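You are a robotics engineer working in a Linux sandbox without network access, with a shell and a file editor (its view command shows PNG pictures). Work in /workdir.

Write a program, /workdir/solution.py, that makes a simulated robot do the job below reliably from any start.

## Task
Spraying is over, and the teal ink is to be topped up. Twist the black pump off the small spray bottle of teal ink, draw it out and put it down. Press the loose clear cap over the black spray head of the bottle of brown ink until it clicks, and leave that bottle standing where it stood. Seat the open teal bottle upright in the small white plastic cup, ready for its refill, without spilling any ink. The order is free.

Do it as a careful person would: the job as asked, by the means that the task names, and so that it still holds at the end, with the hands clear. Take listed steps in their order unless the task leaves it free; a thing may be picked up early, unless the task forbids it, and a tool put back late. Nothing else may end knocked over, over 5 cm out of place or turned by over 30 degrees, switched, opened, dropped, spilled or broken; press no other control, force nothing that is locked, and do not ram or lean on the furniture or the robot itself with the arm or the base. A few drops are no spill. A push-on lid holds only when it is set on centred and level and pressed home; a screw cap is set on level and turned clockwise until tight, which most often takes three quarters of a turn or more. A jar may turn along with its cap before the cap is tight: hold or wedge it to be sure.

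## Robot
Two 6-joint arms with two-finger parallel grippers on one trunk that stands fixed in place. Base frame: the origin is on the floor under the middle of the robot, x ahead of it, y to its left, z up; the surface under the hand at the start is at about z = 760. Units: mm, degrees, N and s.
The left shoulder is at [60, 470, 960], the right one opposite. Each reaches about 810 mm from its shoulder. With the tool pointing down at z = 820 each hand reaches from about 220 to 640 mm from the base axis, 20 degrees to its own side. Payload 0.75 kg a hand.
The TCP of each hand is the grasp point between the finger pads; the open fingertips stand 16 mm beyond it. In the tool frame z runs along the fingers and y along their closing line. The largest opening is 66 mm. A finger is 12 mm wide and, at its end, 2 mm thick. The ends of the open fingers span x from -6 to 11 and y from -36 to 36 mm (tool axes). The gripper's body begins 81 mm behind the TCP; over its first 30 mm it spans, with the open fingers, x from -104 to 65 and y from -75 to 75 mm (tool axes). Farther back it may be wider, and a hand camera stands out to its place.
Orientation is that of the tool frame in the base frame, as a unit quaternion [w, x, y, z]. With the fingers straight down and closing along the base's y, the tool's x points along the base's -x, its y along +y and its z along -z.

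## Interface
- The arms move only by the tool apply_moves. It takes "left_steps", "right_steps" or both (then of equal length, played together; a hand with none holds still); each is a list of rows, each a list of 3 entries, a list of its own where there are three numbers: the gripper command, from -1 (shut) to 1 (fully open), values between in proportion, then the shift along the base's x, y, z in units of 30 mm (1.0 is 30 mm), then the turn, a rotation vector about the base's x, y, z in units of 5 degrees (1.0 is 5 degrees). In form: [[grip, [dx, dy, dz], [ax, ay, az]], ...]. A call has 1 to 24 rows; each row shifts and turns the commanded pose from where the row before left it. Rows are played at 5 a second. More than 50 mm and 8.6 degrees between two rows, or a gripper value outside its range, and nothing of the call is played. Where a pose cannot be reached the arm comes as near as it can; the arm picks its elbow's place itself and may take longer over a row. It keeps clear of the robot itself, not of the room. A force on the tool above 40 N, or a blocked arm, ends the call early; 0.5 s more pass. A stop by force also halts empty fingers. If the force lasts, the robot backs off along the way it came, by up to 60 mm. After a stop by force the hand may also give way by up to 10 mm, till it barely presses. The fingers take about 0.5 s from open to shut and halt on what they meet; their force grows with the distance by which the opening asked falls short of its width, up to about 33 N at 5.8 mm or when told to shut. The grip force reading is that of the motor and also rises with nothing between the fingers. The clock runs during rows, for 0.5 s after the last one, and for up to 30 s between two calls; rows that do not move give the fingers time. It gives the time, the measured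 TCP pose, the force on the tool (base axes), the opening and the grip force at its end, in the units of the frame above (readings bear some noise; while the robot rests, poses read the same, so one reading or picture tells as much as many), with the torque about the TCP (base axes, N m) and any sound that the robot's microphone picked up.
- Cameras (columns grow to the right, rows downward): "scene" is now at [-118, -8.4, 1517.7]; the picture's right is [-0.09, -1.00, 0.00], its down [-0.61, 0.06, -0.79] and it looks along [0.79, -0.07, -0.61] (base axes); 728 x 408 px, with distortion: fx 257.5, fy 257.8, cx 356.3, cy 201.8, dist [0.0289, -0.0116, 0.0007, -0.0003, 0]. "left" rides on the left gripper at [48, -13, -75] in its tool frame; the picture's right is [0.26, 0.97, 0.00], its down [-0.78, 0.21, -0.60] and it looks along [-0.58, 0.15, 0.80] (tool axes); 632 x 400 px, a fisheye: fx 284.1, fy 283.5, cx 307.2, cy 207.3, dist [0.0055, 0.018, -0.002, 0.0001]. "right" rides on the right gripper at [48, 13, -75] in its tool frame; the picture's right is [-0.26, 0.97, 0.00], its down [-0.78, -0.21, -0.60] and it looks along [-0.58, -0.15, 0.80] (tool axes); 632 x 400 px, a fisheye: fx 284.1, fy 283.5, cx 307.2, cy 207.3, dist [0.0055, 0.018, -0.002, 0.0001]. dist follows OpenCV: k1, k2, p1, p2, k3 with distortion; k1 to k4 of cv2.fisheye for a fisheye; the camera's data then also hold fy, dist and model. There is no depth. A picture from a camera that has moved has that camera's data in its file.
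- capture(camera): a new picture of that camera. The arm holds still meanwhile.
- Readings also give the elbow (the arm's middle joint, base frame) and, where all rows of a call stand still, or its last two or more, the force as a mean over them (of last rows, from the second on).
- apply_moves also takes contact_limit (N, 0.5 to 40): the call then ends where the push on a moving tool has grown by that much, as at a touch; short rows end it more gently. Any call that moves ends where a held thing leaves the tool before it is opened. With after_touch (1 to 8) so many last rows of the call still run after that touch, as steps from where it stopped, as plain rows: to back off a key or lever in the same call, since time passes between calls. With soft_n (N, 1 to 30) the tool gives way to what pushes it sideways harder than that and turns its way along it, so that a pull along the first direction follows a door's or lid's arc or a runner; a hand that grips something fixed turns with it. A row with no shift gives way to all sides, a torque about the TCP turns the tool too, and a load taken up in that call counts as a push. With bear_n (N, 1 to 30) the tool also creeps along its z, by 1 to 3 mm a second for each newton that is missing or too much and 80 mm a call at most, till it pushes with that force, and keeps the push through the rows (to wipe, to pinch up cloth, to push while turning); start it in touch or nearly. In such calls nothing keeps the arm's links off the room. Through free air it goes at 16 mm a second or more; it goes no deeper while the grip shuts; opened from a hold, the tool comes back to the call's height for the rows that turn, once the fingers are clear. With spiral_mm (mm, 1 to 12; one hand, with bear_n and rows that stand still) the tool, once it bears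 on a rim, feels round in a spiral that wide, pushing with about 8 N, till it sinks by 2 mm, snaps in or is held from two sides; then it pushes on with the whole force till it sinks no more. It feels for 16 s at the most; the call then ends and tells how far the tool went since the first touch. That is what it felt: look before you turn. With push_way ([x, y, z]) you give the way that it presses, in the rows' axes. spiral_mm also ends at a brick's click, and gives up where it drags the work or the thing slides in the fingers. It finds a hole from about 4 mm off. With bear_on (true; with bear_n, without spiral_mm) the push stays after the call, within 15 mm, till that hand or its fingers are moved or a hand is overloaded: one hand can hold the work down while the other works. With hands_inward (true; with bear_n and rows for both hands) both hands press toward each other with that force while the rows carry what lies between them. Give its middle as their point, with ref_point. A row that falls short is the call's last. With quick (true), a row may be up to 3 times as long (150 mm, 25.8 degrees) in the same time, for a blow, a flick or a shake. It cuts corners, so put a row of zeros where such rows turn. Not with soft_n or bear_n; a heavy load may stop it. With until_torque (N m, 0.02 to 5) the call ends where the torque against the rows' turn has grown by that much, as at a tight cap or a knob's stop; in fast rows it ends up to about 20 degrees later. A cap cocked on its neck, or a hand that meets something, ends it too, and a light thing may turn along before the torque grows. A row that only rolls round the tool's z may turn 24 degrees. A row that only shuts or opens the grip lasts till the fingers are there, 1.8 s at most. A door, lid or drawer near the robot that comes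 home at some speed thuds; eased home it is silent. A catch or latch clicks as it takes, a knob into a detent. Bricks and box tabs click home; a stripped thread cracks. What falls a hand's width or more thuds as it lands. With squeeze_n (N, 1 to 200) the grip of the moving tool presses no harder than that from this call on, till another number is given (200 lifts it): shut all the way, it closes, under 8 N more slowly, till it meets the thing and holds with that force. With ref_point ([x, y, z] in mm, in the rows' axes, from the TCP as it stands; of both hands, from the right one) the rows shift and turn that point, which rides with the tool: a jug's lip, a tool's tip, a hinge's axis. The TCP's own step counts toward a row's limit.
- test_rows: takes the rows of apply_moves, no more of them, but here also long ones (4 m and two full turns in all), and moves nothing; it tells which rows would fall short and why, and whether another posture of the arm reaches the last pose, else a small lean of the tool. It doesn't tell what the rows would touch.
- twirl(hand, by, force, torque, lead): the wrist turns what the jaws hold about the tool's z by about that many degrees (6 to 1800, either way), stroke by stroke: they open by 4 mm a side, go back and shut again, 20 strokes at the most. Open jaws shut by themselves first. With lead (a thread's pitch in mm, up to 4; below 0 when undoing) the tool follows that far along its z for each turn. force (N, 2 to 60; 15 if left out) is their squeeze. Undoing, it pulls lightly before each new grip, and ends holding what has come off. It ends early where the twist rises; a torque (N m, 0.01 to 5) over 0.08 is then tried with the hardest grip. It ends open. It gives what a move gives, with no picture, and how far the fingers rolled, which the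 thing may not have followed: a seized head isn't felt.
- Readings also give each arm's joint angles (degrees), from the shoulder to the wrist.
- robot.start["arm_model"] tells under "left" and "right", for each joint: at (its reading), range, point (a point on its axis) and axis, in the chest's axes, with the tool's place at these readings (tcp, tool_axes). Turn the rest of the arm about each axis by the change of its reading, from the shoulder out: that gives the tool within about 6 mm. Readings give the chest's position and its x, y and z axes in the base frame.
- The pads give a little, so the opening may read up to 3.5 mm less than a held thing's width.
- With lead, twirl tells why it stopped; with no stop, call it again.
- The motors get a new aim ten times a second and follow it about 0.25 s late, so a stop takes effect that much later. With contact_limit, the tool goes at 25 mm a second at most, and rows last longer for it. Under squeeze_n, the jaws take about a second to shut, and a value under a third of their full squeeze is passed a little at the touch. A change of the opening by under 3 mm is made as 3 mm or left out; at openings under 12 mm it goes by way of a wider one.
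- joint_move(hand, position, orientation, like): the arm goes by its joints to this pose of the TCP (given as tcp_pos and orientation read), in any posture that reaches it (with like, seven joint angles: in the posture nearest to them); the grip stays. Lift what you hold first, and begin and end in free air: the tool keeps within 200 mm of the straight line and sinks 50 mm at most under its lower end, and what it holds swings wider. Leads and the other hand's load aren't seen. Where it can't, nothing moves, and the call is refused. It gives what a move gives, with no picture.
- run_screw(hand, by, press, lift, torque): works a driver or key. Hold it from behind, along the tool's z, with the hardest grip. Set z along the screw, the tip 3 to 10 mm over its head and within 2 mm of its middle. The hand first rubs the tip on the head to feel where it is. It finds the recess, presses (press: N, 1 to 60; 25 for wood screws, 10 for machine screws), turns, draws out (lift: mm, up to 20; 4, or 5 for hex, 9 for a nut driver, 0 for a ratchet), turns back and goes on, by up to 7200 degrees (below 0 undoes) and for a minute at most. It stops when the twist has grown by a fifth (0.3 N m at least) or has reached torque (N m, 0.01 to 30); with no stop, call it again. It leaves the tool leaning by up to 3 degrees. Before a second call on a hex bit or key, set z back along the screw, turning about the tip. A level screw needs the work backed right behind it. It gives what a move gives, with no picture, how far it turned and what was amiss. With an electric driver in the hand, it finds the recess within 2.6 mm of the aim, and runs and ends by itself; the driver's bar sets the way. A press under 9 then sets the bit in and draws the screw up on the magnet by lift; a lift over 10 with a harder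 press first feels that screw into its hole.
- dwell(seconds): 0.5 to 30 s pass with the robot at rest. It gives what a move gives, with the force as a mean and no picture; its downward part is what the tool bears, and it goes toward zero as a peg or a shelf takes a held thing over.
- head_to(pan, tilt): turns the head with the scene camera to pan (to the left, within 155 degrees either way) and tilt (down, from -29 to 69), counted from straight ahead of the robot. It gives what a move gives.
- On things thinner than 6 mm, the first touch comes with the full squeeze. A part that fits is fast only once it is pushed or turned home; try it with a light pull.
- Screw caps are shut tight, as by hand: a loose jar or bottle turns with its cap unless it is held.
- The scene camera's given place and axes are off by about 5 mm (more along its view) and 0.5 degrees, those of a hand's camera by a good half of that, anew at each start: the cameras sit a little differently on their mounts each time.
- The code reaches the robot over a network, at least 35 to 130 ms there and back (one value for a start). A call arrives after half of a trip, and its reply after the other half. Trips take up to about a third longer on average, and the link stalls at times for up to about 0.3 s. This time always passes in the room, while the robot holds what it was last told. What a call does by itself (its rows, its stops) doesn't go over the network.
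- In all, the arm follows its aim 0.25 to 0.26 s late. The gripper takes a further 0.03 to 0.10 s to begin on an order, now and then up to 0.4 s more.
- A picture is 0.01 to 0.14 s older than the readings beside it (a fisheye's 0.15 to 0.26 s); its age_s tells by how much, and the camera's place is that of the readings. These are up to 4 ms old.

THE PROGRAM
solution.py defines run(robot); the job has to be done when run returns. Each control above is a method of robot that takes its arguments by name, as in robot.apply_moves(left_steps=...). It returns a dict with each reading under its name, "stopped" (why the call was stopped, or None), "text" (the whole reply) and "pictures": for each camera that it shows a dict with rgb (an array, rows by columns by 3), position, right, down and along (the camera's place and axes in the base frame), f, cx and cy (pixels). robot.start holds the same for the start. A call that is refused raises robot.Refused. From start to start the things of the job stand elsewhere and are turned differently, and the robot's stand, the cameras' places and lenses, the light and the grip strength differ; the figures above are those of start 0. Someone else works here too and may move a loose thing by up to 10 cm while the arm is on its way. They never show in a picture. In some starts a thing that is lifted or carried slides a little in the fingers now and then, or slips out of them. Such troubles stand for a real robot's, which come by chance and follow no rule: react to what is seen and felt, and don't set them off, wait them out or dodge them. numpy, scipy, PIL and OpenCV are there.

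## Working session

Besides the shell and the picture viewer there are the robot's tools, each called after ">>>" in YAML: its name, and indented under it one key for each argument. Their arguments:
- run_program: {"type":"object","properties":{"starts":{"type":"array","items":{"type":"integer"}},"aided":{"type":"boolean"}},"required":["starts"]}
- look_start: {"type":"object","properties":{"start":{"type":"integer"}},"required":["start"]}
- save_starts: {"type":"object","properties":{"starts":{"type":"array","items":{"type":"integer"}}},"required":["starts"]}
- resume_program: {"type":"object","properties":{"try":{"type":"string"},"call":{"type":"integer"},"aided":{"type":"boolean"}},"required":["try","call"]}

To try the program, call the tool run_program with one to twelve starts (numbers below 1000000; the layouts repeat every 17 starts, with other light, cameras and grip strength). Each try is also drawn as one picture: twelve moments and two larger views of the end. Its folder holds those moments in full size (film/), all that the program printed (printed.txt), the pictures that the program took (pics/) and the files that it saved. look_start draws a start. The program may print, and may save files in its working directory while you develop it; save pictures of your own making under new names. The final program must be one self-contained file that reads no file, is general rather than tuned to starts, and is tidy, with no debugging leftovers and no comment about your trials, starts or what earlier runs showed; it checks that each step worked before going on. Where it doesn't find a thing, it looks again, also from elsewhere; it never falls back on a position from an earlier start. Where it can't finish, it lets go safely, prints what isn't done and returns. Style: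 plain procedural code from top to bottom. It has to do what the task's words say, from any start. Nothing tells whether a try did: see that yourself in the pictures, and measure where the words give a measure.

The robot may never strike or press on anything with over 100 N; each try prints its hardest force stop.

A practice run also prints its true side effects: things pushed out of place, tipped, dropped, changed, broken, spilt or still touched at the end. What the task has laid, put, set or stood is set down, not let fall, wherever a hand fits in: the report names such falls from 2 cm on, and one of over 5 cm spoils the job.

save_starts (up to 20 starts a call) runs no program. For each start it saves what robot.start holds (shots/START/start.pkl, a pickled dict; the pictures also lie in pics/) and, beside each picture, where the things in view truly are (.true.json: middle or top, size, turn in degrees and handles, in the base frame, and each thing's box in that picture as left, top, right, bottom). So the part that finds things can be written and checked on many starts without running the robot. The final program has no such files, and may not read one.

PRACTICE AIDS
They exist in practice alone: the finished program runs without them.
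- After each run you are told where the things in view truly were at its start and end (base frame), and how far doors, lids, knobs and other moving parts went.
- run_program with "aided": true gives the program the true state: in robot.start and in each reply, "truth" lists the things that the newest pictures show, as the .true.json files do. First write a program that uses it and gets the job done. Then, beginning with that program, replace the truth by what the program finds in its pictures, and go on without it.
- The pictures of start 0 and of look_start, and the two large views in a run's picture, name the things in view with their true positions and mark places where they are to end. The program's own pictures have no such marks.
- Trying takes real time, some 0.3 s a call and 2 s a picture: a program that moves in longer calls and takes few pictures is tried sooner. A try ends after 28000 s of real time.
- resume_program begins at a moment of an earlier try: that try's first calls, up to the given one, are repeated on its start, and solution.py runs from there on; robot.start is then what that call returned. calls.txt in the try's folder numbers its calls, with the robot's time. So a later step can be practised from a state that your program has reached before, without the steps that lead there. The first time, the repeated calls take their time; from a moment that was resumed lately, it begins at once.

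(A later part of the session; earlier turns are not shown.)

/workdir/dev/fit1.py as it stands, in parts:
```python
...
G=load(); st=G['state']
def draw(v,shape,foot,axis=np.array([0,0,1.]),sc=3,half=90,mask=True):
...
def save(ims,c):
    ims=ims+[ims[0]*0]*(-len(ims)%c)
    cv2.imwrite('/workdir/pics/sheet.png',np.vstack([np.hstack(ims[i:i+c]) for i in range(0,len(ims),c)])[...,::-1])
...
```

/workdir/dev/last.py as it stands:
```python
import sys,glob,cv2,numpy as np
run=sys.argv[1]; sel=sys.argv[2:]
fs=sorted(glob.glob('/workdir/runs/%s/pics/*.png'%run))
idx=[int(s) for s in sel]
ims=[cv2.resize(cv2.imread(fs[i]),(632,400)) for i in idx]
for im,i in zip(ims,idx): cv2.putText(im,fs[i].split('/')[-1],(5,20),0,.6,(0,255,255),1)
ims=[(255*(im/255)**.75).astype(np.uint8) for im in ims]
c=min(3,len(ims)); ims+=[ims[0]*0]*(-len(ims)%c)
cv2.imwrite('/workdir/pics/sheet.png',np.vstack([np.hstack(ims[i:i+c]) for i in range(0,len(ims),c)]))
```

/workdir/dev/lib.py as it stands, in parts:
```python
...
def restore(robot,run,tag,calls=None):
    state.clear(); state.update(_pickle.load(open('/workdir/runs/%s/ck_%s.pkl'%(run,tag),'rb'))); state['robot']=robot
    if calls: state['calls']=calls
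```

View /workdir/runs/022_start1/film.png

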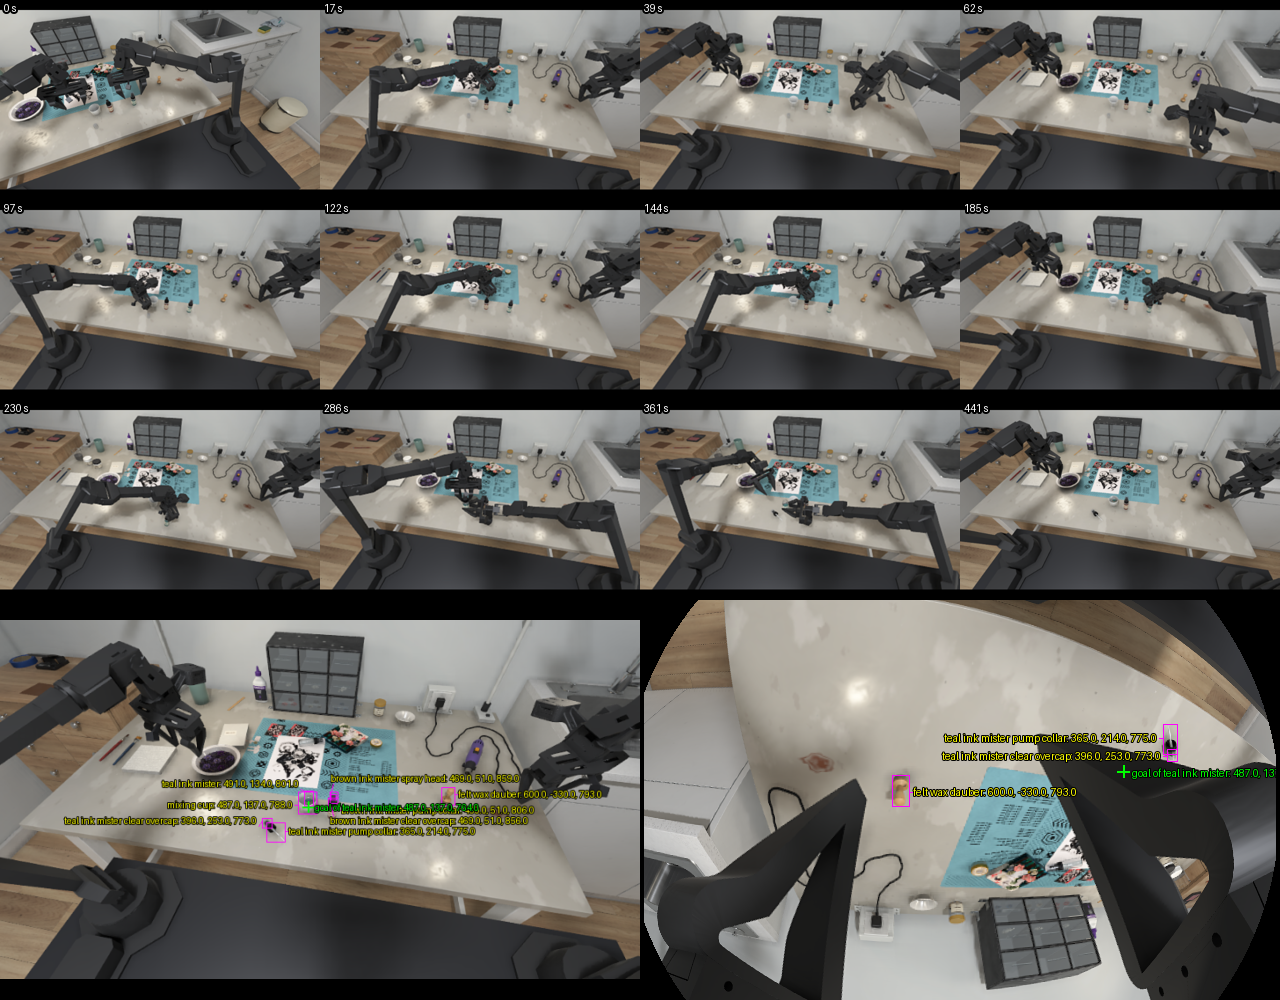

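```bash
cd /workdir; grep -v "settle\|search" runs/022_start1/fine.txt | cut -c1-230 | sed -n 1,140p; ls runs/022_start1/pics | tail -32
```

```text
[67 #69] calibration {'left': 4264, 'right': 3375, 'scene': 435} [[ 1.44 -0.07  0.   -3.39 -0.81  2.06]
 [-0.95  0.09 -0.35  2.12  0.94  0.77]
 [ 0.05  2.81  4.67  0.31 -0.08  0.09]
 [ 0.46 -2.84  3.13  0.01 -0.06  0.3 ]
 [ 0.28 -2.25  2.5   0.44  0.12  0.21]] median 0.14892721155688202 tips [-0.1 -0.1  0.1  0.2 -0.  -0.4 -0.1  0.2] [[[215.8, 118.1], [401.0, 162.6]], [[211.0, 179.0], [393.0, 134.0]]]
[67 #69] CHECKPOINT found call 68
[67 #69] plan 11.556820444274985 [15, 0]
[88 #72]    moved left [-0.2  0.4  0.9]
[89 #74] locate brown [472.12  49.99 760.  ] [1.06 0.42 0.  ] 1.42
[89 #74]    truth [('brown', [470.0, 50.0, 797.0], 0, -90.0)]
[92 #77]    moved left [0.4 1.6 1.5]
[96 #80]    moved left [ 0.8 -0.2  1.8]
[97 #82] locate cap [381.63 150.84 760.  ] [0.57 1.27 0.  ] 1.55
[97 #82]    truth [('cap', [380.0, 150.0, 775.0], 0, -90.0)]
[102 #84]    moved left [-0.8  0.3  0.4]
[104 #86] locate cap [381.5  150.71 760.  ] [-0.14 -0.13  0.  ] 1.47
[104 #86]    truth [('cap', [380.0, 150.0, 775.0], 0, -90.0)]
[106 #87] left pose [382.79 149.9  781.96] F [0.8, 1.6, -0.1] T [-0.11, -0.01, 0.03] w 24.1 gf 24.6 e [ 0.05  1.14  0.31 -0.41 -0.09  0.5 ]
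[108 #89]    moved left [-0.1  0.1  1.4]
[109 #91] held cap slid 1.0 across -1.4 turned 0.2 0.91 [380.84 152.15 771.53] 24.1
[109 #91]    truth [('cap', [381.0, 150.0, 786.0], 0, -90.0)]
[114 #93]    moved left [0.9 0.5 0.3]
[115 #95] held cap slid -1.2 across 2.1 turned 1.3 0.79 [381.25 150.39 894.96] 24.1
[115 #95]    truth [('cap', [380.0, 150.0, 911.0], 0, -90.0)]
[119 #97]    moved left [0.5 0.2 0. ]
[120 #99] locate brown [471.8   49.02 760.  ] [-0.32 -0.98  0.  ] 1.1
[120 #99]    truth [('brown', [470.0, 50.0, 797.0], 0, -90.0)]
[120 #99] both [471.78  49.82 760.17]
[120 #99] held cap slid -2.4 across 1.9 turned 0.3 0.75 [473.14  48.43 882.86] 24.1
[120 #99]    truth [('cap', [471.0, 50.0, 901.0], 1, -90.0)]
[124 #103]    moved left [-0.4  0.4 -0.4]
[126 #105] locate brown [471.84  49.62 760.17] [ 0.06 -0.2   0.  ] 1.06
[126 #105]    truth [('brown', [470.0, 50.0, 797.0], 0, -90.0)]
[126 #105] both [472.12  49.95 759.79]
[126 #105] held cap slid -0.7 across 1.7 turned 0.5 0.63 [473.38  48.18 872.2 ] 24.1
[126 #105]    truth [('cap', [470.0, 50.0, 891.0], 1, -91.0)]
[128 #107]    moved left [ 0.2 -0.2  0.9]
[130 #109]    moved left [-1.4  2.  -6. ]
[131 #111]    truth [('cap', [470.0, 50.0, 880.0], 1, -90.0)]
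[137 #117]    moved left [-0.4 -0.3 -1.1]
[138 #119] held cap slid 1.4 across -2.3 turned 0.5 1.03 [470.22  52.64 854.34] 24.0
[138 #119]    truth [('cap', [467.0, 54.0, 872.0], 3, -91.0)]
[142 #122] sweep [-1.2  -0.04 -2.08]
[142 #122]    truth [('cap', [468.0, 52.0, 863.0], 4, -90.0), ('brown', [470.0, 50.0, 797.0], 1, -90.0)]
[144 #125] sweep [ 0.44 -0.58 -1.67]
[144 #125]    truth [('cap', [469.0, 51.0, 863.0], 4, -91.0), ('brown', [470.0, 50.0, 797.0], 0, -90.0)]
[146 #128] sweep [ 0.63 -1.76 -2.41]
[146 #128]    truth [('cap', [470.0, 50.0, 863.0], 4, -91.0), ('brown', [471.0, 49.0, 797.0], 1, -90.0)]
[149 #131] sweep [ 2.16 -2.21 -2.23]
[149 #131]    truth [('cap', [471.0, 50.0, 863.0], 4, -90.0), ('brown', [471.0, 49.0, 797.0], 1, -90.0)]
[153 #135]    moved left [ 0.6 -0.2  1.9]
[158 #138]    moved left [-0.8  1.2  0.1]
[161 #140] left pose [474.86  46.45 896.85] F [-5.6, 6.0, 10.4] T [-0.12, -0.35, 0.0] w 0.2 gf 0.0 e [ 0.08 -0.83 -0.23 -0.04 -0.54  0.24]
[162 #141] left pose [473.57  48.01 891.64] F [-1.4, 1.5, 13.9] T [-0.17, -0.2, 0.01] w 0.2 gf 0.0 e [ 0.11 -1.47 -0.14 -0.02 -0.82  0.06]
[162 #142]   TEXT apply_moves ['heard: snap']
[163 #142] left pose [474.76  46.68 890.71] F [-8.4, 8.0, 20.1] T [0.2, 0.19, 0.05] w 0.2 gf 0.1 e [ 0.11 -2.41 -0.73 -0.11 -0.18  0.34]
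[166 #145]    moved left [ 0.7 -0.9  2.1]
[169 #148]    truth [('cap', [469.0, 51.0, 856.0], 0, -90.0), ('brown', [469.0, 51.0, 797.0], 0, -91.0)]
[169 #148] CHECKPOINT capped call 147
[169 #148] relay 21.76903297588759 right [10, 0] [346.06  32.57 760.  ]
[174 #150]    moved left [ 0.6 -0.7  3.3]
[181 #155]    moved right [ 0.4 -0.3  0.5]
[182 #157] locate teal [470.79 -99.96 760.  ] [-0.27  0.47  0.  ] 1.28
[182 #157]    truth [('teal', [470.0, -100.0, 797.0], 0, -90.0)]
[188 #161]    moved right [ 0.  -0.3 -1.2]
[189 #163] locate teal [ 470.71 -100.3   760.  ] [-0.08 -0.34  0.  ] 1.4
[189 #163]    truth [('teal', [470.0, -100.0, 797.0], 0, -90.0)]
[192 #167]    moved right [-0.1 -0.2 -0.3]
[195 #168] right pose [ 470.79 -100.19  843.32] F [2.5, 3.5, -0.9] T [0.23, -0.19, -0.01] w 26.2 gf 19.1 e [-0.01  1.52  0.38  0.1  -0.01  0.  ]
[197 #170]    moved right [1.  0.2 0.8]
[198 #172] held teal slid -0.6 across 0.3 turned 0.0 1.61 [ 469.46 -100.59  770.61] 26.2
[198 #172]    truth [('teal', [469.0, -100.0, 808.0], 1, -90.0)]
[200 #174]    moved right [0.1 1.9 1.1]
[205 #176]    moved right [ 1.5 -0.1  1.2]
[207 #178] held teal slid 0.4 across -0.2 turned 0.0 1.82 [343.96  32.27 784.55] 26.2
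[207 #178]    truth [('teal', [343.0, 32.0, 823.0], 1, -72.0)]
[209 #180]    moved right [-0.1  0.8  1.5]
[210 #181] right pose [346.67  33.53 842.6 ] F [4.5, 9.5, 13.0] T [-0.59, 0.17, 0.07] w 26.2 gf 18.1 e [-0.02  0.24 -0.63 -0.21  0.7  -0.28]
[216 #185]    moved right [-0.3  0.6  0.2]
[217 #187] locate teal [346.23  31.95 760.  ] [ 0.16 -0.63  0.  ] 1.23
[217 #187]    truth [('teal', [345.0, 31.0, 797.0], 0, -72.0)]
[219 #189]    moved right [-0.2 -1.4 -0.6]
[226 #194]    moved left [-0.2  0.5  0.2]
[228 #196] locate teal [346.56  31.68 760.  ] [ 0.34 -0.27  0.  ] 0.83
[228 #196]    truth [('teal', [345.0, 31.0, 797.0], 0, -72.0)]
[231 #198]    moved left [-0.3 -0.7  0. ]
[232 #200] locate teal [346.34  32.21 760.  ] [-0.22  0.53  0.  ] 1.32
[232 #200]    truth [('teal', [345.0, 31.0, 797.0], 0, -72.0)]
[235 #201] left pose [347.6   31.66 843.38] F [3.0, -3.6, -0.1] T [-0.05, 0.1, 0.04] w 26.2 gf 18.9 e [ 0.05  1.54  0.29 -0.22  0.1   0.  ]
[237 #203]    moved left [ 0.3 -0.2  1.1]
[238 #205] held teal slid -0.2 across -0.2 turned 0.1 1.5 [346.51  33.62 770.42] 26.2
[238 #205]    truth [('teal', [346.0, 33.0, 808.0], 1, -72.0)]
[238 #205] meeting (np.float64(34.66441180762875), 7, array([300., 140., 940.]))
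[243 #207]    moved left [-0.3 -0.5 -0.4]
[247 #209]    moved left [0.1 1.  1.1]
[248 #211] held teal slid 0.1 across 0.0 turned 0.2 1.5 [299.72 138.7  939.11] 26.2
[248 #211]    truth [('teal', [298.0, 138.0, 976.0], 1, -70.0)]
[256 #215]    moved right [ 0.3 -0.7  3. ]
[257 #217] right sees [297.38 140.47 939.44] [-2.35  1.77  0.33] [0.03 0.01 1.  ] 1.641536367600878
[259 #219]    moved right [-0.6 -0.1  3.4]
[261 #221] right sees [297.35 140.29 939.43] [-0.03 -0.17 -0.02] [0.03 0.01 1.  ] 1.610897289426057
[268 #228]    moved right [ 0.  -0.2 -1.1]
[269 #230] right sees [297.6  139.37 939.59] [ 0.26 -0.92  0.17] [0.02 0.01 1.  ] 1.5441485923543192
[271 #231] right pose [298.49 140.52 962.69] F [-0.9, -3.0, -0.4] T [0.28, 0.01, 0.22] w 25.8 gf 23.2 e [-0.04  1.36  0.33 -0.02 -0.1  -0.1 ]
[273 #233] held body slid 1.6 across 1.5 turned 1.0 1.04 [297.96 137.94 941.28] 25.8
[273 #233]    truth []
[273 #233] gap [-1.15  1.92 -0.5 ]
[273 #233] CHECKPOINT both call 232
[281 #237] left pose [ 301.35  137.63 1024.4 ] F [1.7, -2.7, 0.1] T [0.13, -0.01, -0.03] w 25.8 gf 24.4 e [-0.11  1.12  0.4  -0.01  0.02 -0.  ]
[290 #240] stroke 2.1707633826799793
[290 #240]    truth [('teal', [299.0, 137.0, 978.0], 3, -67.0), ('pump', [299.0, 138.0, 990.0], 3, 170.0)]
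[290 #240] left pose [ 299.82  138.87 1026.94] F [10.3, -13.4, -1.7] T [0.19, 0.26, -0.04] w 25.8 gf 24.9 e [ 0.01  2.86  0.6  -0.01  0.01  0.  ]
[290 #240] right pose [299.93 140.16 963.26] F [1.8, 1.8, -1.0] T [-0.42, -0.38, -0.08] w 25.7 gf 22.5 e [-0.15  1.34  0.3   0.09 -0.11 -1.2 ]
[301 #245] left pose [ 299.81  139.49 1028.3 ] F [0.8, -2.9, 1.3] T [0.31, 0.05, 0.01] w 26.2 gf 25.3 e [-0.11  1.11  0.4   0.1  -0.08  0.2 ]
[309 #248] stroke 8.49479324026322
[309 #248]    truth [('teal', [297.0, 137.0, 978.0], 3, -67.0), ('pump', [299.0, 139.0, 998.0], 2, 50.0)]
[309 #248] left pose [ 299.03  141.03 1036.97] F [3.8, -5.5, -4.4] T [-0.07, -0.08, 0.0] w 26.2 gf 25.0 e [-0.05  2.17  0.62  0.07  0.    0.3 ]
[309 #248] right pose [298.24 140.7  963.05] F [-0.2, 1.1, 0.6] T [-0.01, -0.05, 0.0] w 25.7 gf 22.1 e [ 0.    1.34  0.33  0.09 -0.1  -0.3 ]
[315 #250]    moved left [-0.6  0.7  0.5]
[316 #252] held body slid 0.2 across 0.4 turned 1.0 1.18 [297.39 137.82 941.6 ] 25.7
[316 #252]    truth []
[318 #254]    truth [('teal', [297.0, 138.0, 978.0], 3, -67.0), ('pump', [300.0, 138.0, 1084.0], 2, 51.0)]
[318 #254] CHECKPOINT drawn call 253
[318 #254] pump spot 11.600813105664301 135 1304 [367.06 221.57 760.  ] [-0.48 -0.6  -0.64]
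[325 #256]    moved left [-0.9 -0.   1.2]
[334 #259]    moved left [-1.3 -0.7  1.8]
[335 #261]    truth [('pump', [363.0, 219.0, 799.0], 51, -157.0)]
[340 #264]    moved left [-1.6 -0.3 -0. ]
[340 #264] left pose [384.4  241.27 806.04] F [-0.4, 0.2, -0.5] T [-0.22, 0.18, -0.03] w 26.5 gf 9.1 e [-0.    1.3   0.37  0.01  0.01 -0.1 ]
[341 #266]    truth [('pump', [362.0, 217.0, 784.0], 60, -165.0)]
[343 #268]    moved left [-1.3 -0.5  0.6]
[343 #268] left pose [384.06 241.5  792.41] F [0.7, -0.5, -2.2] T [-0.21, 0.24, -0.04] w 26.5 gf 9.1 e [-0.01  1.31  0.36  0.01  0.    0.  ]
[344 #270]    truth [('pump', [360.0, 215.0, 776.0], 72, 177.0)]
[347 #272]    moved left [-1.6 -0.9 -1.5]
[347 #272] left pose [384.4  241.94 782.46] F [-3.4, -0.1, 0.4] T [-0.08, -0.04, 0.16] w 26.5 gf 8.7 e [ 0.01  1.26  0.32 -0.01  0.01 -0.  ]
[348 #274]    truth [('pump', [360.0, 215.0, 770.0], 81, 159.0)]
[352 #278]    truth [('pump', [365.0, 214.0, 775.0], 92, 128.0)]
[357 #280]    moved left [-0.5 -2.4 -0.2]
[358 #282]    truth [('pump', [365.0, 214.0, 775.0], 92, 128.0)]
[358 #282] CHECKPOINT laid call 281
305_left.json
305_left.png
309_left.json
309_left.png
313_left.json
313_left.png
317_left.json
317_left.png
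319_right.json
319_right.png
326_left.json
326_left.png
330_left.json
330_left.png
335_left.json
335_left.png
337_right.json
337_right.png
341_left.json
341_left.png
347_left.json
347_left.png
349_right.json
349_right.png
359_left.json
359_left.png
371_left.json
371_left.png
382_left.json
382_left.png
387_left.json
387_left.png
```

```bash
cd /workdir; python3 dev/last.py 022_start1 -16 -15 -13 -12 -11 -9 -8 -6 -5 -4 -3 -1; cp pics/sheet.png pics/sheet2.png; cat > dev/held3.py <<'EOF'
from fit1 import *
L,views,truth=restore(G,'/workdir/runs/'+sys.argv[1]); ims=[]
S=G['SHAPES']['held cap']
for v in views:
    if v['i']+1 in map(int,sys.argv[2:]):
        p,A=G['true_pose'](v['camera'],v['q']); t=v['truth']['brown ink mister clear overcap']
        foot=np.array(t['centre'])+[1.8,0,-15.5]
        print(v['i'],A.T@(foot-p))
        v['mask']=np.ones_like(v['grey'])
        ims.append(draw(v,S,foot,sc=2.6,half=115,mask=False))
save(ims[:6],3)
EOF
cd dev; python3 held3.py 022_start1 91 95 99 105 111 119
```

```text
90 [ 5.76 -0.15 21.24]
94 [ 5.78  0.11 20.83]
98 [ 5.98  0.87 21.09]
104 [ 5.38  0.14 21.22]
110 [ 5.37  0.23 21.22]
118 [ 6.96 -0.06 20.45]
```

View /workdir/pics/sheet2.png

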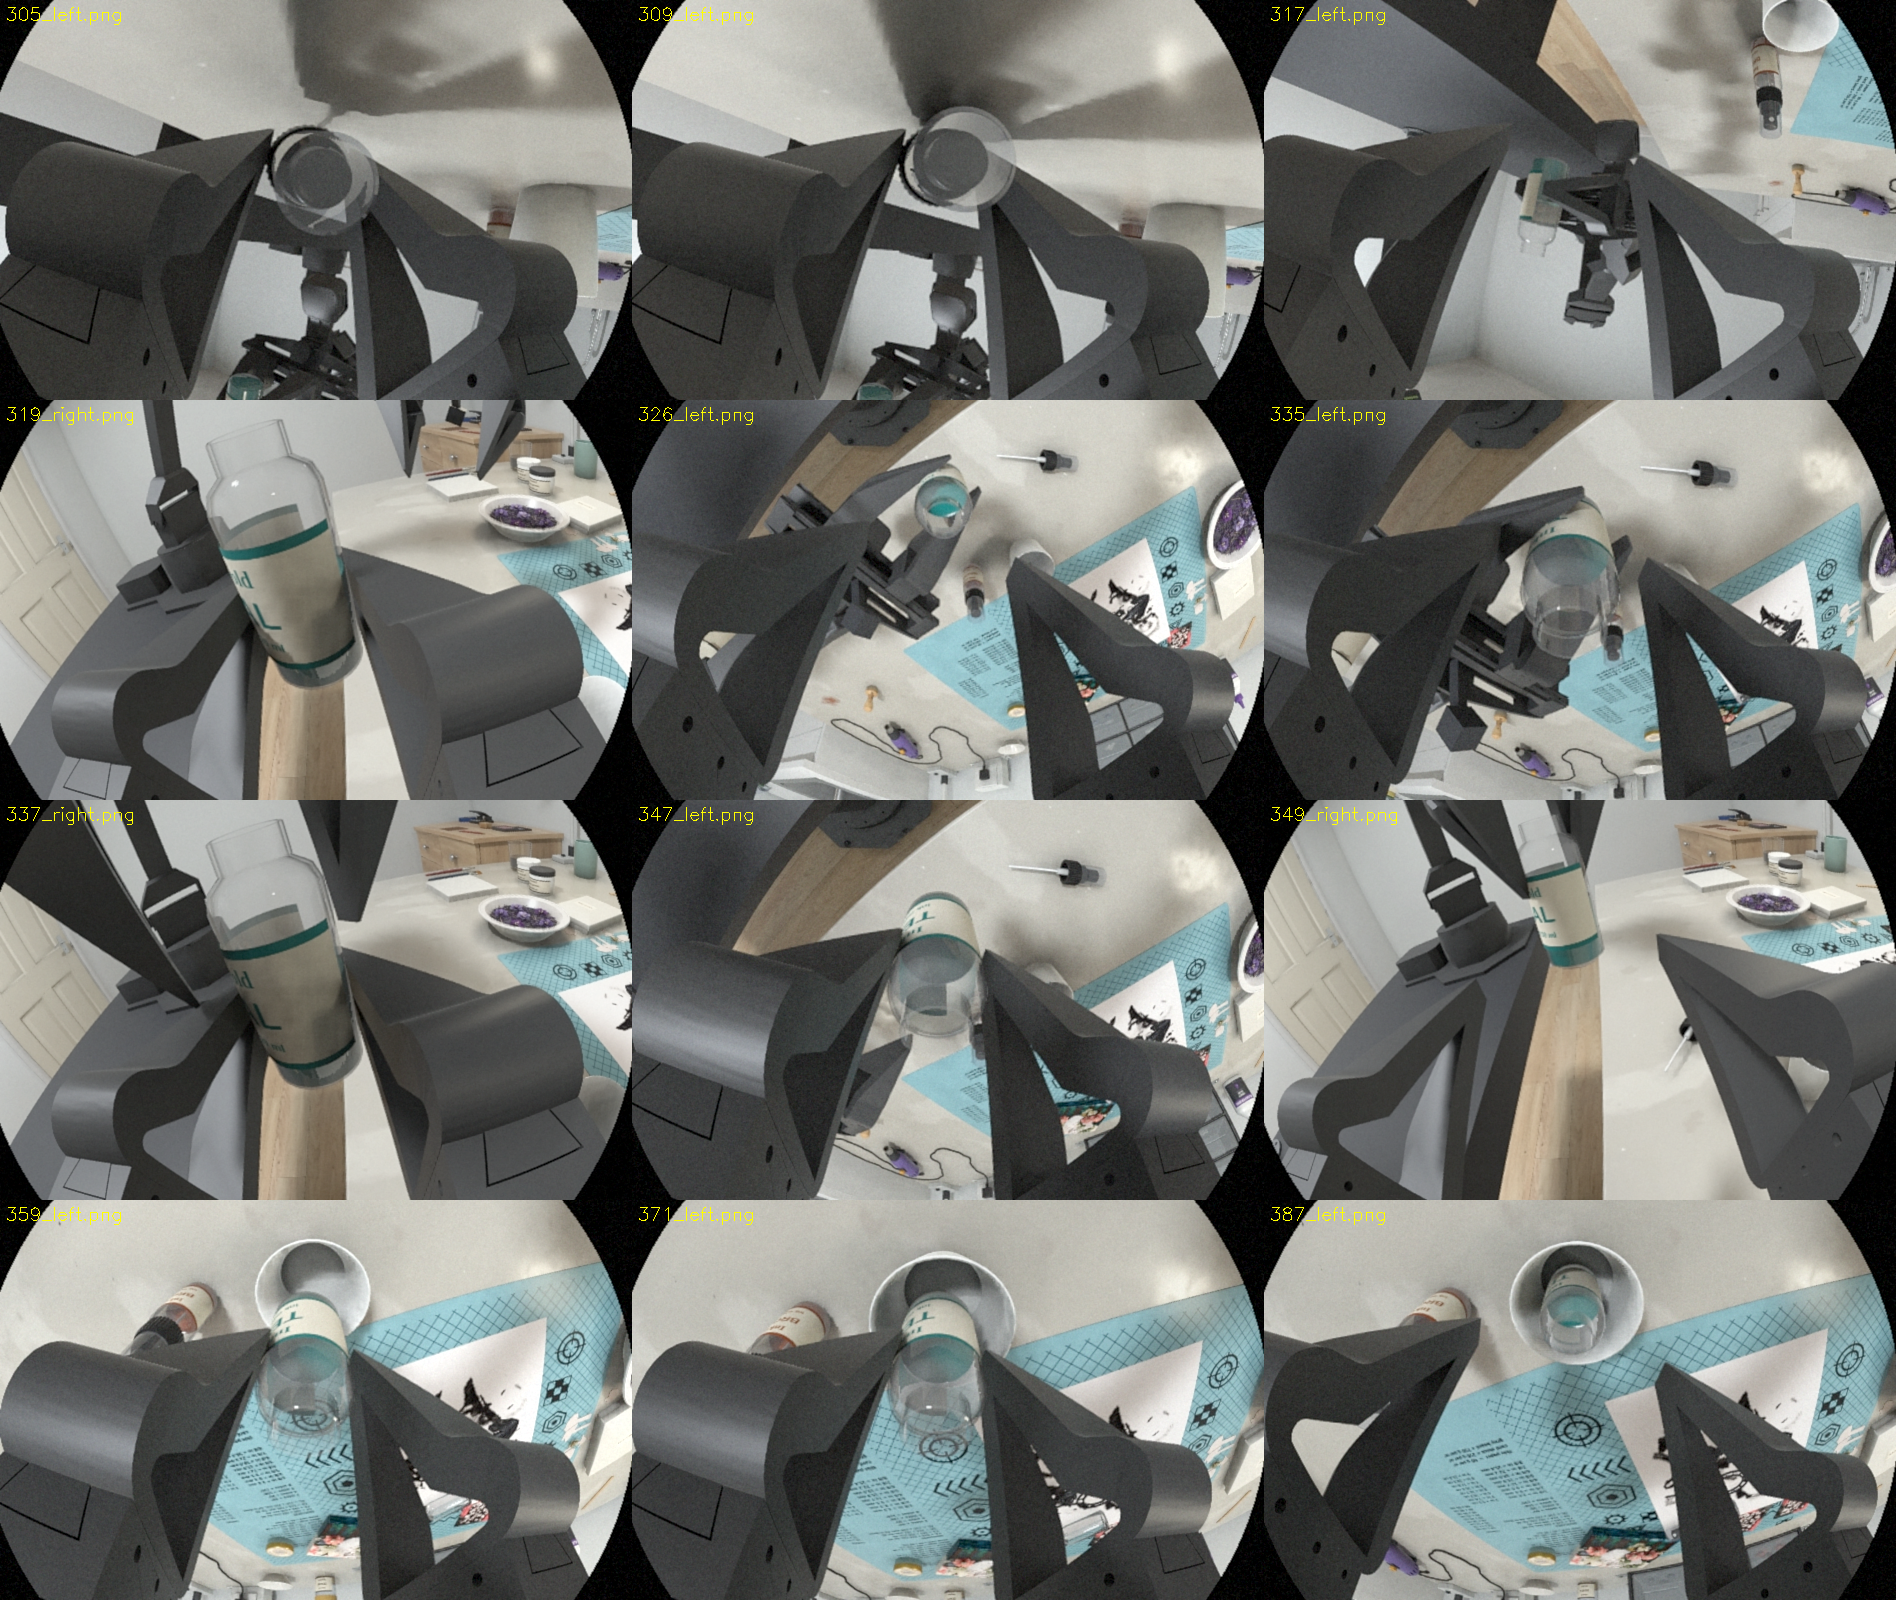

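View /workdir/pics/sheet.png

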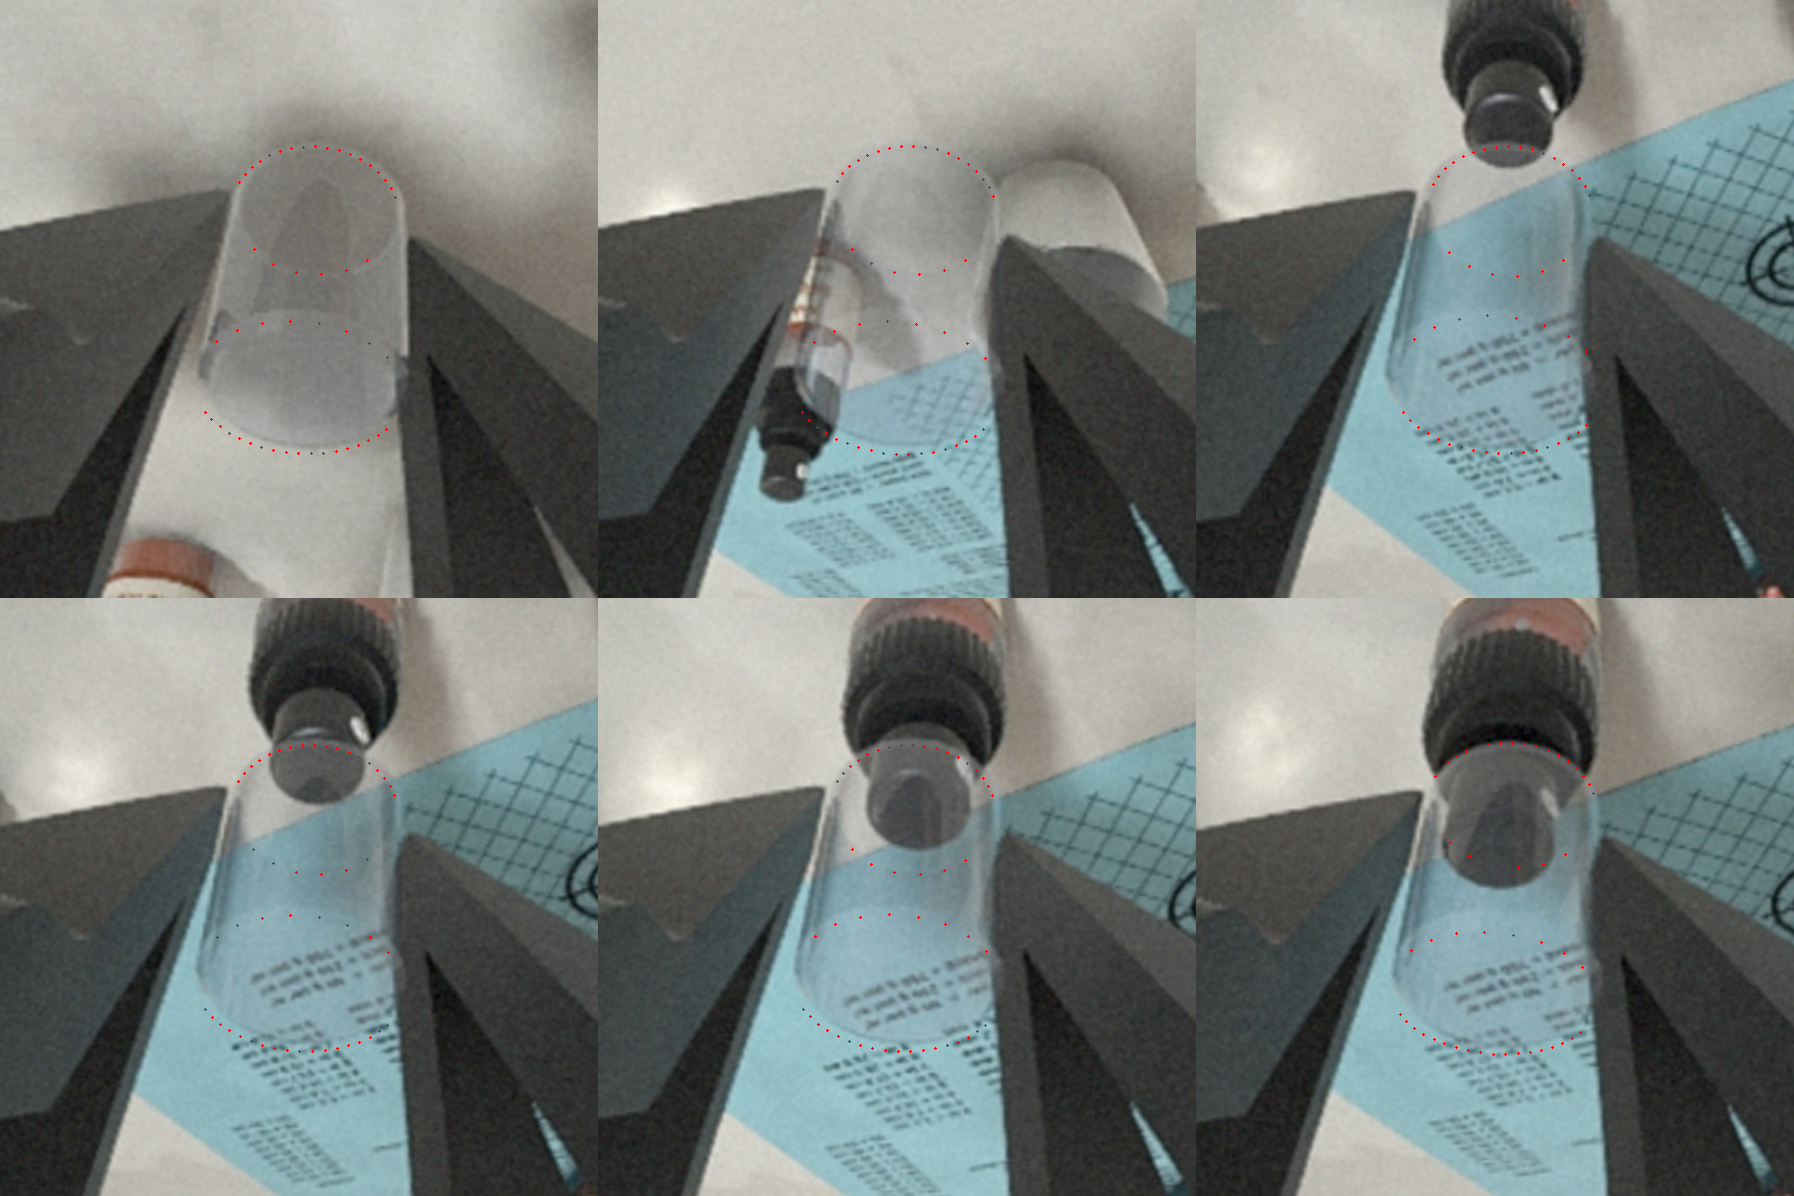

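```bash
cd /workdir; cat > dev/held4.py <<'EOF'
from fit1 import *
arc,wall=G['arc'],G['wall']
L,views,truth=restore(G,'/workdir/runs/022_start1'); ims=[]
S=G['SHAPES']['held cap']
V={v['i']+1:v for v in views}
st['reply']=L[86][2]; p,A=G['pose']('left'); hf=A.T@(np.array([381.5,150.71,760])-p)*[1,0,1]; ha=A.T@[0,0,1.]*[1,0,1]
for i in (91,95,99,105,111,119):
    v=V[i]; p,A=G['true_pose']('left',v['q']); v['mask']=np.ones_like(v['grey'])
    s=np.arange(-30,4,.5); ax=A@ha
    for blur in (1.5,):
        sc=G['edge_score'](v,S,p+A@hf+s[:,None]*ax,ax,blur)[0]
        print(i,blur,'best',s[sc.argmax()],sc.max().round(2),'at0',sc[60].round(2),'other',sc[np.abs(s)>2.5].max().round(2), sc[52:])
B=np.array(arc(14.4,15.2,-50,50,-1,9)+arc(47.6,15.2,-55,55,1,11)+arc(50,15,-55,55,-1,11)+arc(76.5,10,110,250,0,9)+arc(76.5,10,-60,60,0,5))
for v in views:
    if v['i']>286 and v['camera']=='left':
        t=v['truth']['teal ink mister']; f=np.array(t['centre'])+[1,0,-37]
        a=G['fit_shape']([v],B,f,shifts=np.eye(3)*2); b=G['fit_shape']([v],G['SHAPES']['body'],f,shifts=np.eye(3)*2)
        print(v['i'],a[0]-f,a[2].round(2),b[0]-f,b[2].round(2))
        ims.append(draw(v,B,a[0],sc=2.6,half=85,mask=False))
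save(ims[:8],4)
EOF
cd dev; python3 held4.py
```

```text
91 1.5 best 0.0 0.83 at0 0.83 other 0.59 [0.59 0.55 0.58 0.59 0.52 0.46 0.53 0.74 0.83 0.8  0.63 0.36 0.23 0.23 0.3  0.37]
95 1.5 best 0.0 0.61 at0 0.61 other 0.33 [-0.29 -0.2  -0.23 -0.18 -0.06 -0.    0.17  0.41  0.61  0.59  0.48  0.21  0.19  0.18  0.04  0.12]
99 1.5 best -30.0 0.71 at0 0.4 other 0.71 [-0.24 -0.32 -0.24 -0.16 -0.11 -0.04  0.1   0.25  0.4   0.33  0.52  0.53  0.39  0.22  0.21  0.06]
105 1.5 best -27.5 0.59 at0 0.17 other 0.59 [-0.07 -0.01 -0.04  0.02  0.07  0.1   0.16  0.16  0.17  0.28  0.23  0.31  0.31  0.17  0.18  0.14]
111 1.5 best 0.0 0.93 at0 0.93 other 0.72 [0.36 0.38 0.44 0.39 0.39 0.48 0.58 0.78 0.93 0.9  0.56 0.64 0.54 0.22 0.2  0.24]
119 1.5 best -30.0 1.11 at0 0.84 other 1.11 [0.44 0.4  0.39 0.22 0.14 0.3  0.54 0.77 0.84 0.77 0.79 0.83 0.65 0.53 0.36 0.3 ]
289 [ 1.9  -0.62 -0.57] 0.14 [ 2.17 -1.72  0.96] 0.72
293 [ 2.47  0.28 -5.12] 0.67 [ 2.39 -2.35  1.46] 0.48
298 [ 2.04  0.07 -4.21] 0.88 [ 0.63  1.24 -0.43] 0.65
303 [ 0.34 -0.96 -1.42] 0.37 [ 0.15 -0.11 -0.3 ] 0.5
309 [0.97 1.48 0.64] 0.66 [ 0.46 -0.41  0.3 ] 0.87
320 [-0.13  0.14  0.1 ] 1.09 [ 1.37 -0.27 -2.91] 1.09
332 [ 0.06 -0.36  0.25] 1.07 [ 0.49 -0.62 -1.34] 1.18
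342 [ 0.87 -0.32 -0.44] 0.88 [ 1.46 -0.2  -1.69] 1.3
347 [-0.84  1.37 -2.31] 0.64 [ 0.48 -0.43  1.43] 0.91
```

View /workdir/pics/sheet.png

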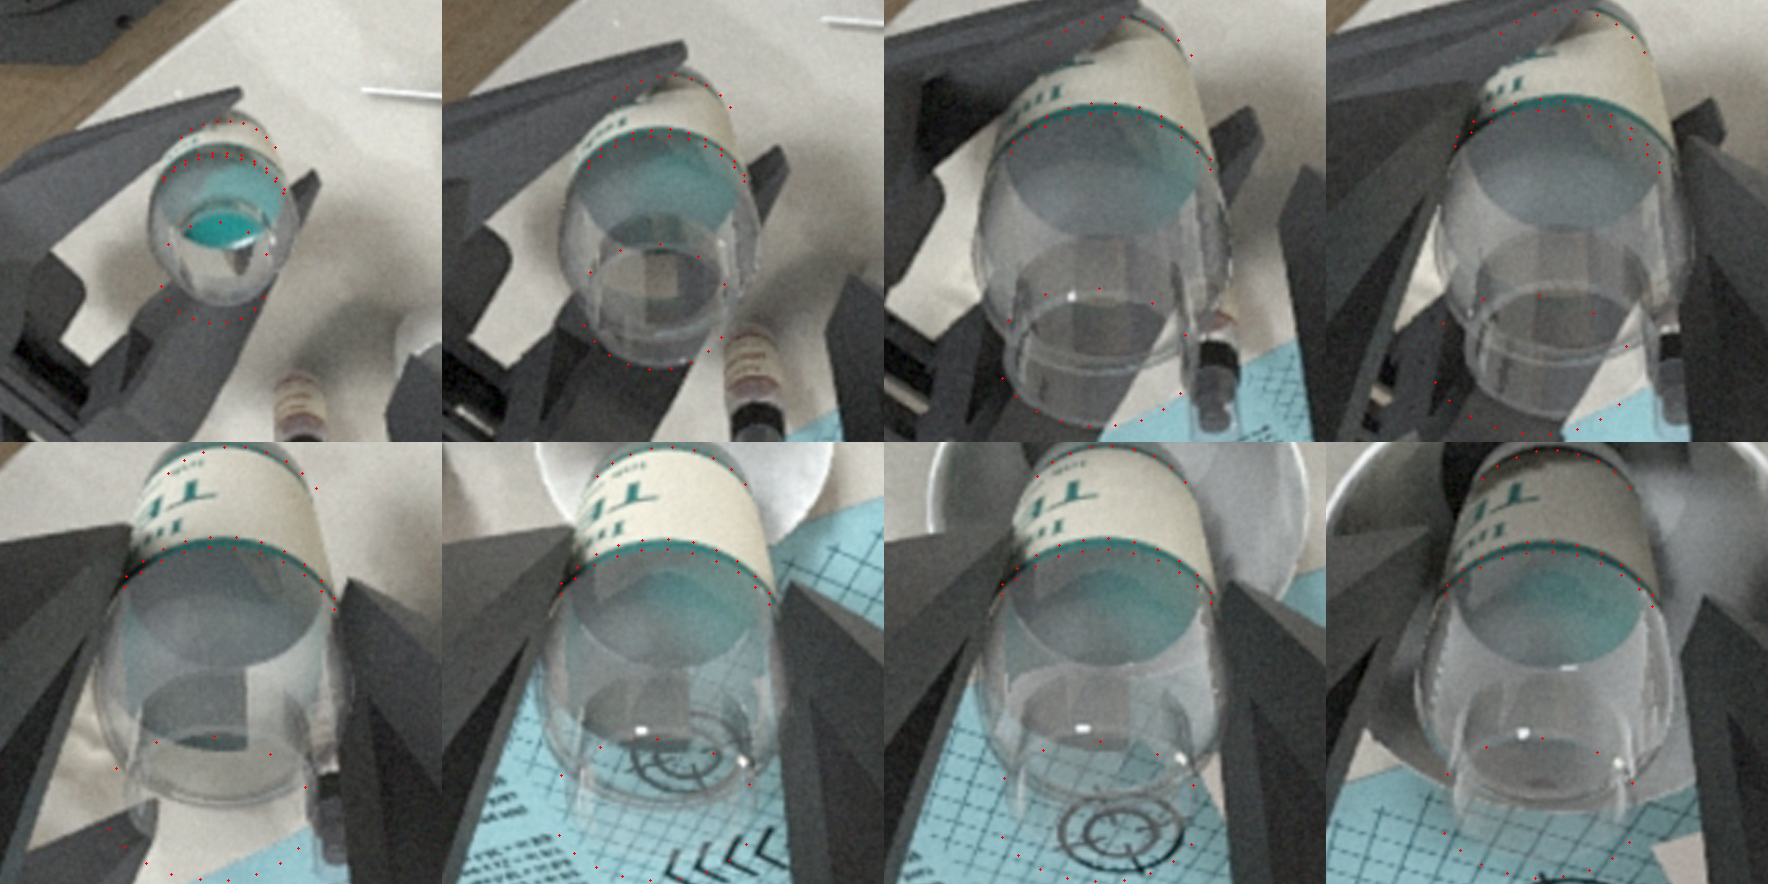

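```bash
cd /workdir; cat > dev/fp.py <<'EOF'
from fit1 import *
import re
rng=np.random.default_rng(0)
for run in sys.argv[1:]:
    L,views,truth=restore(G,'/workdir/runs/'+run); V={v['i']+1:v for v in views}
    for l in open('/workdir/runs/'+run+'/fine.txt'):
        m=re.match(r'\[\d+ #(\d+)\] locate (\w+) \[([^\]]*)\] \[[^\]]*\] (\S+)',l)
        if not m: continue
        v=V[int(m[1])]; n=m[2]; f=np.array(m[3].split(),float); out=[]
        for r in (10,16,25,40,70,100):
            ss=[]
            for a in np.arange(5)*1.257+rng.random():
                g,_,s=G['fit_shape']([v],G['SHAPES'][n],f+r*np.array([np.cos(a),np.sin(a),0]))
                ss.append(s if np.linalg.norm(g-f)>2 else -1)
            out.append('%d:%.2f(%d)'%(r,max(ss),sum(np.array(ss)==-1)))
        print(run,m[1],n,m[4],*out)
EOF
cd dev; time python3 fp.py 022_start1 017_start0
```

```text
022_start1 74 brown 1.42 10:-1.00(5) 16:-1.00(5) 25:0.09(1) 40:0.06(0) 70:0.02(0) 100:0.03(0)
022_start1 82 cap 1.55 10:-1.00(5) 16:0.59(4) 25:0.59(0) 40:0.29(0) 70:0.33(0) 100:0.22(0)
022_start1 86 cap 1.47 10:-1.00(5) 16:0.70(3) 25:0.70(0) 40:0.42(0) 70:0.34(0) 100:0.33(0)
022_start1 99 brown 1.1 10:-1.00(5) 16:0.21(4) 25:0.21(1) 40:0.04(0) 70:0.00(0) 100:0.00(0)
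022_start1 105 brown 1.06 10:-1.00(5) 16:0.21(4) 25:0.21(1) 40:0.08(0) 70:0.00(0) 100:0.05(0)
022_start1 157 teal 1.28 10:-1.00(5) 16:0.38(4) 25:0.41(0) 40:0.18(0) 70:-0.00(0) 100:0.06(0)
022_start1 163 teal 1.4 10:-1.00(5) 16:-1.00(5) 25:0.24(0) 40:0.09(0) 70:0.00(0) 100:0.01(0)
022_start1 187 teal 1.23 10:-1.00(5) 16:0.37(3) 25:0.29(1) 40:0.25(0) 70:0.06(0) 100:0.07(0)
022_start1 196 teal 0.83 10:-1.00(5) 16:0.20(4) 25:0.20(0) 40:0.03(0) 70:0.07(0) 100:0.08(0)
022_start1 200 teal 1.32 10:-1.00(5) 16:0.37(2) 25:0.36(0) 40:0.13(0) 70:0.03(0) 100:0.03(0)
022_start1 321 cup 1.93 10:-1.00(5) 16:-1.00(5) 25:0.57(2) 40:0.64(0) 70:0.42(0) 100:0.54(0)
022_start1 333 cup 1.41 10:-1.00(5) 16:0.70(3) 25:0.69(1) 40:0.57(0) 70:0.42(0) 100:0.41(0)
017_start0 74 brown 1.44 10:-1.00(5) 16:0.30(4) 25:0.30(1) 40:0.06(0) 70:0.03(0) 100:0.00(0)
017_start0 82 cap 1.35 10:-1.00(5) 16:0.35(4) 25:0.42(1) 40:0.55(0) 70:0.26(0) 100:0.20(0)
017_start0 87 cap 1.27 10:-1.00(5) 16:0.64(2) 25:0.64(0) 40:0.26(0) 70:0.20(0) 100:0.31(0)
017_start0 96 brown 1.11 10:-1.00(5) 16:0.27(4) 25:0.18(0) 40:0.01(0) 70:0.00(0) 100:0.04(0)
017_start0 100 brown 1.17 10:-1.00(5) 16:0.30(4) 25:0.22(1) 40:0.05(0) 70:0.00(0) 100:0.08(0)
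017_start0 142 teal 0.96 10:0.47(4) 16:-1.00(5) 25:0.27(0) 40:0.06(0) 70:0.06(0) 100:0.06(0)
017_start0 148 teal 1.28 10:-1.00(5) 16:0.27(4) 25:0.25(1) 40:0.18(0) 70:0.02(0) 100:0.01(0)
017_start0 174 teal 1.11 10:-1.00(5) 16:-1.00(5) 25:0.24(1) 40:0.08(0) 70:0.06(0) 100:0.05(0)
017_start0 183 teal 1.03 10:-1.00(5) 16:0.22(3) 25:0.19(0) 40:0.03(0) 70:0.11(0) 100:0.01(0)
017_start0 188 teal 1.49 10:-1.00(5) 16:0.34(3) 25:0.34(0) 40:0.16(0) 70:0.00(0) 100:0.04(0)
real	0m34.889s
user	0m34.519s
sys	0m0.520s
```

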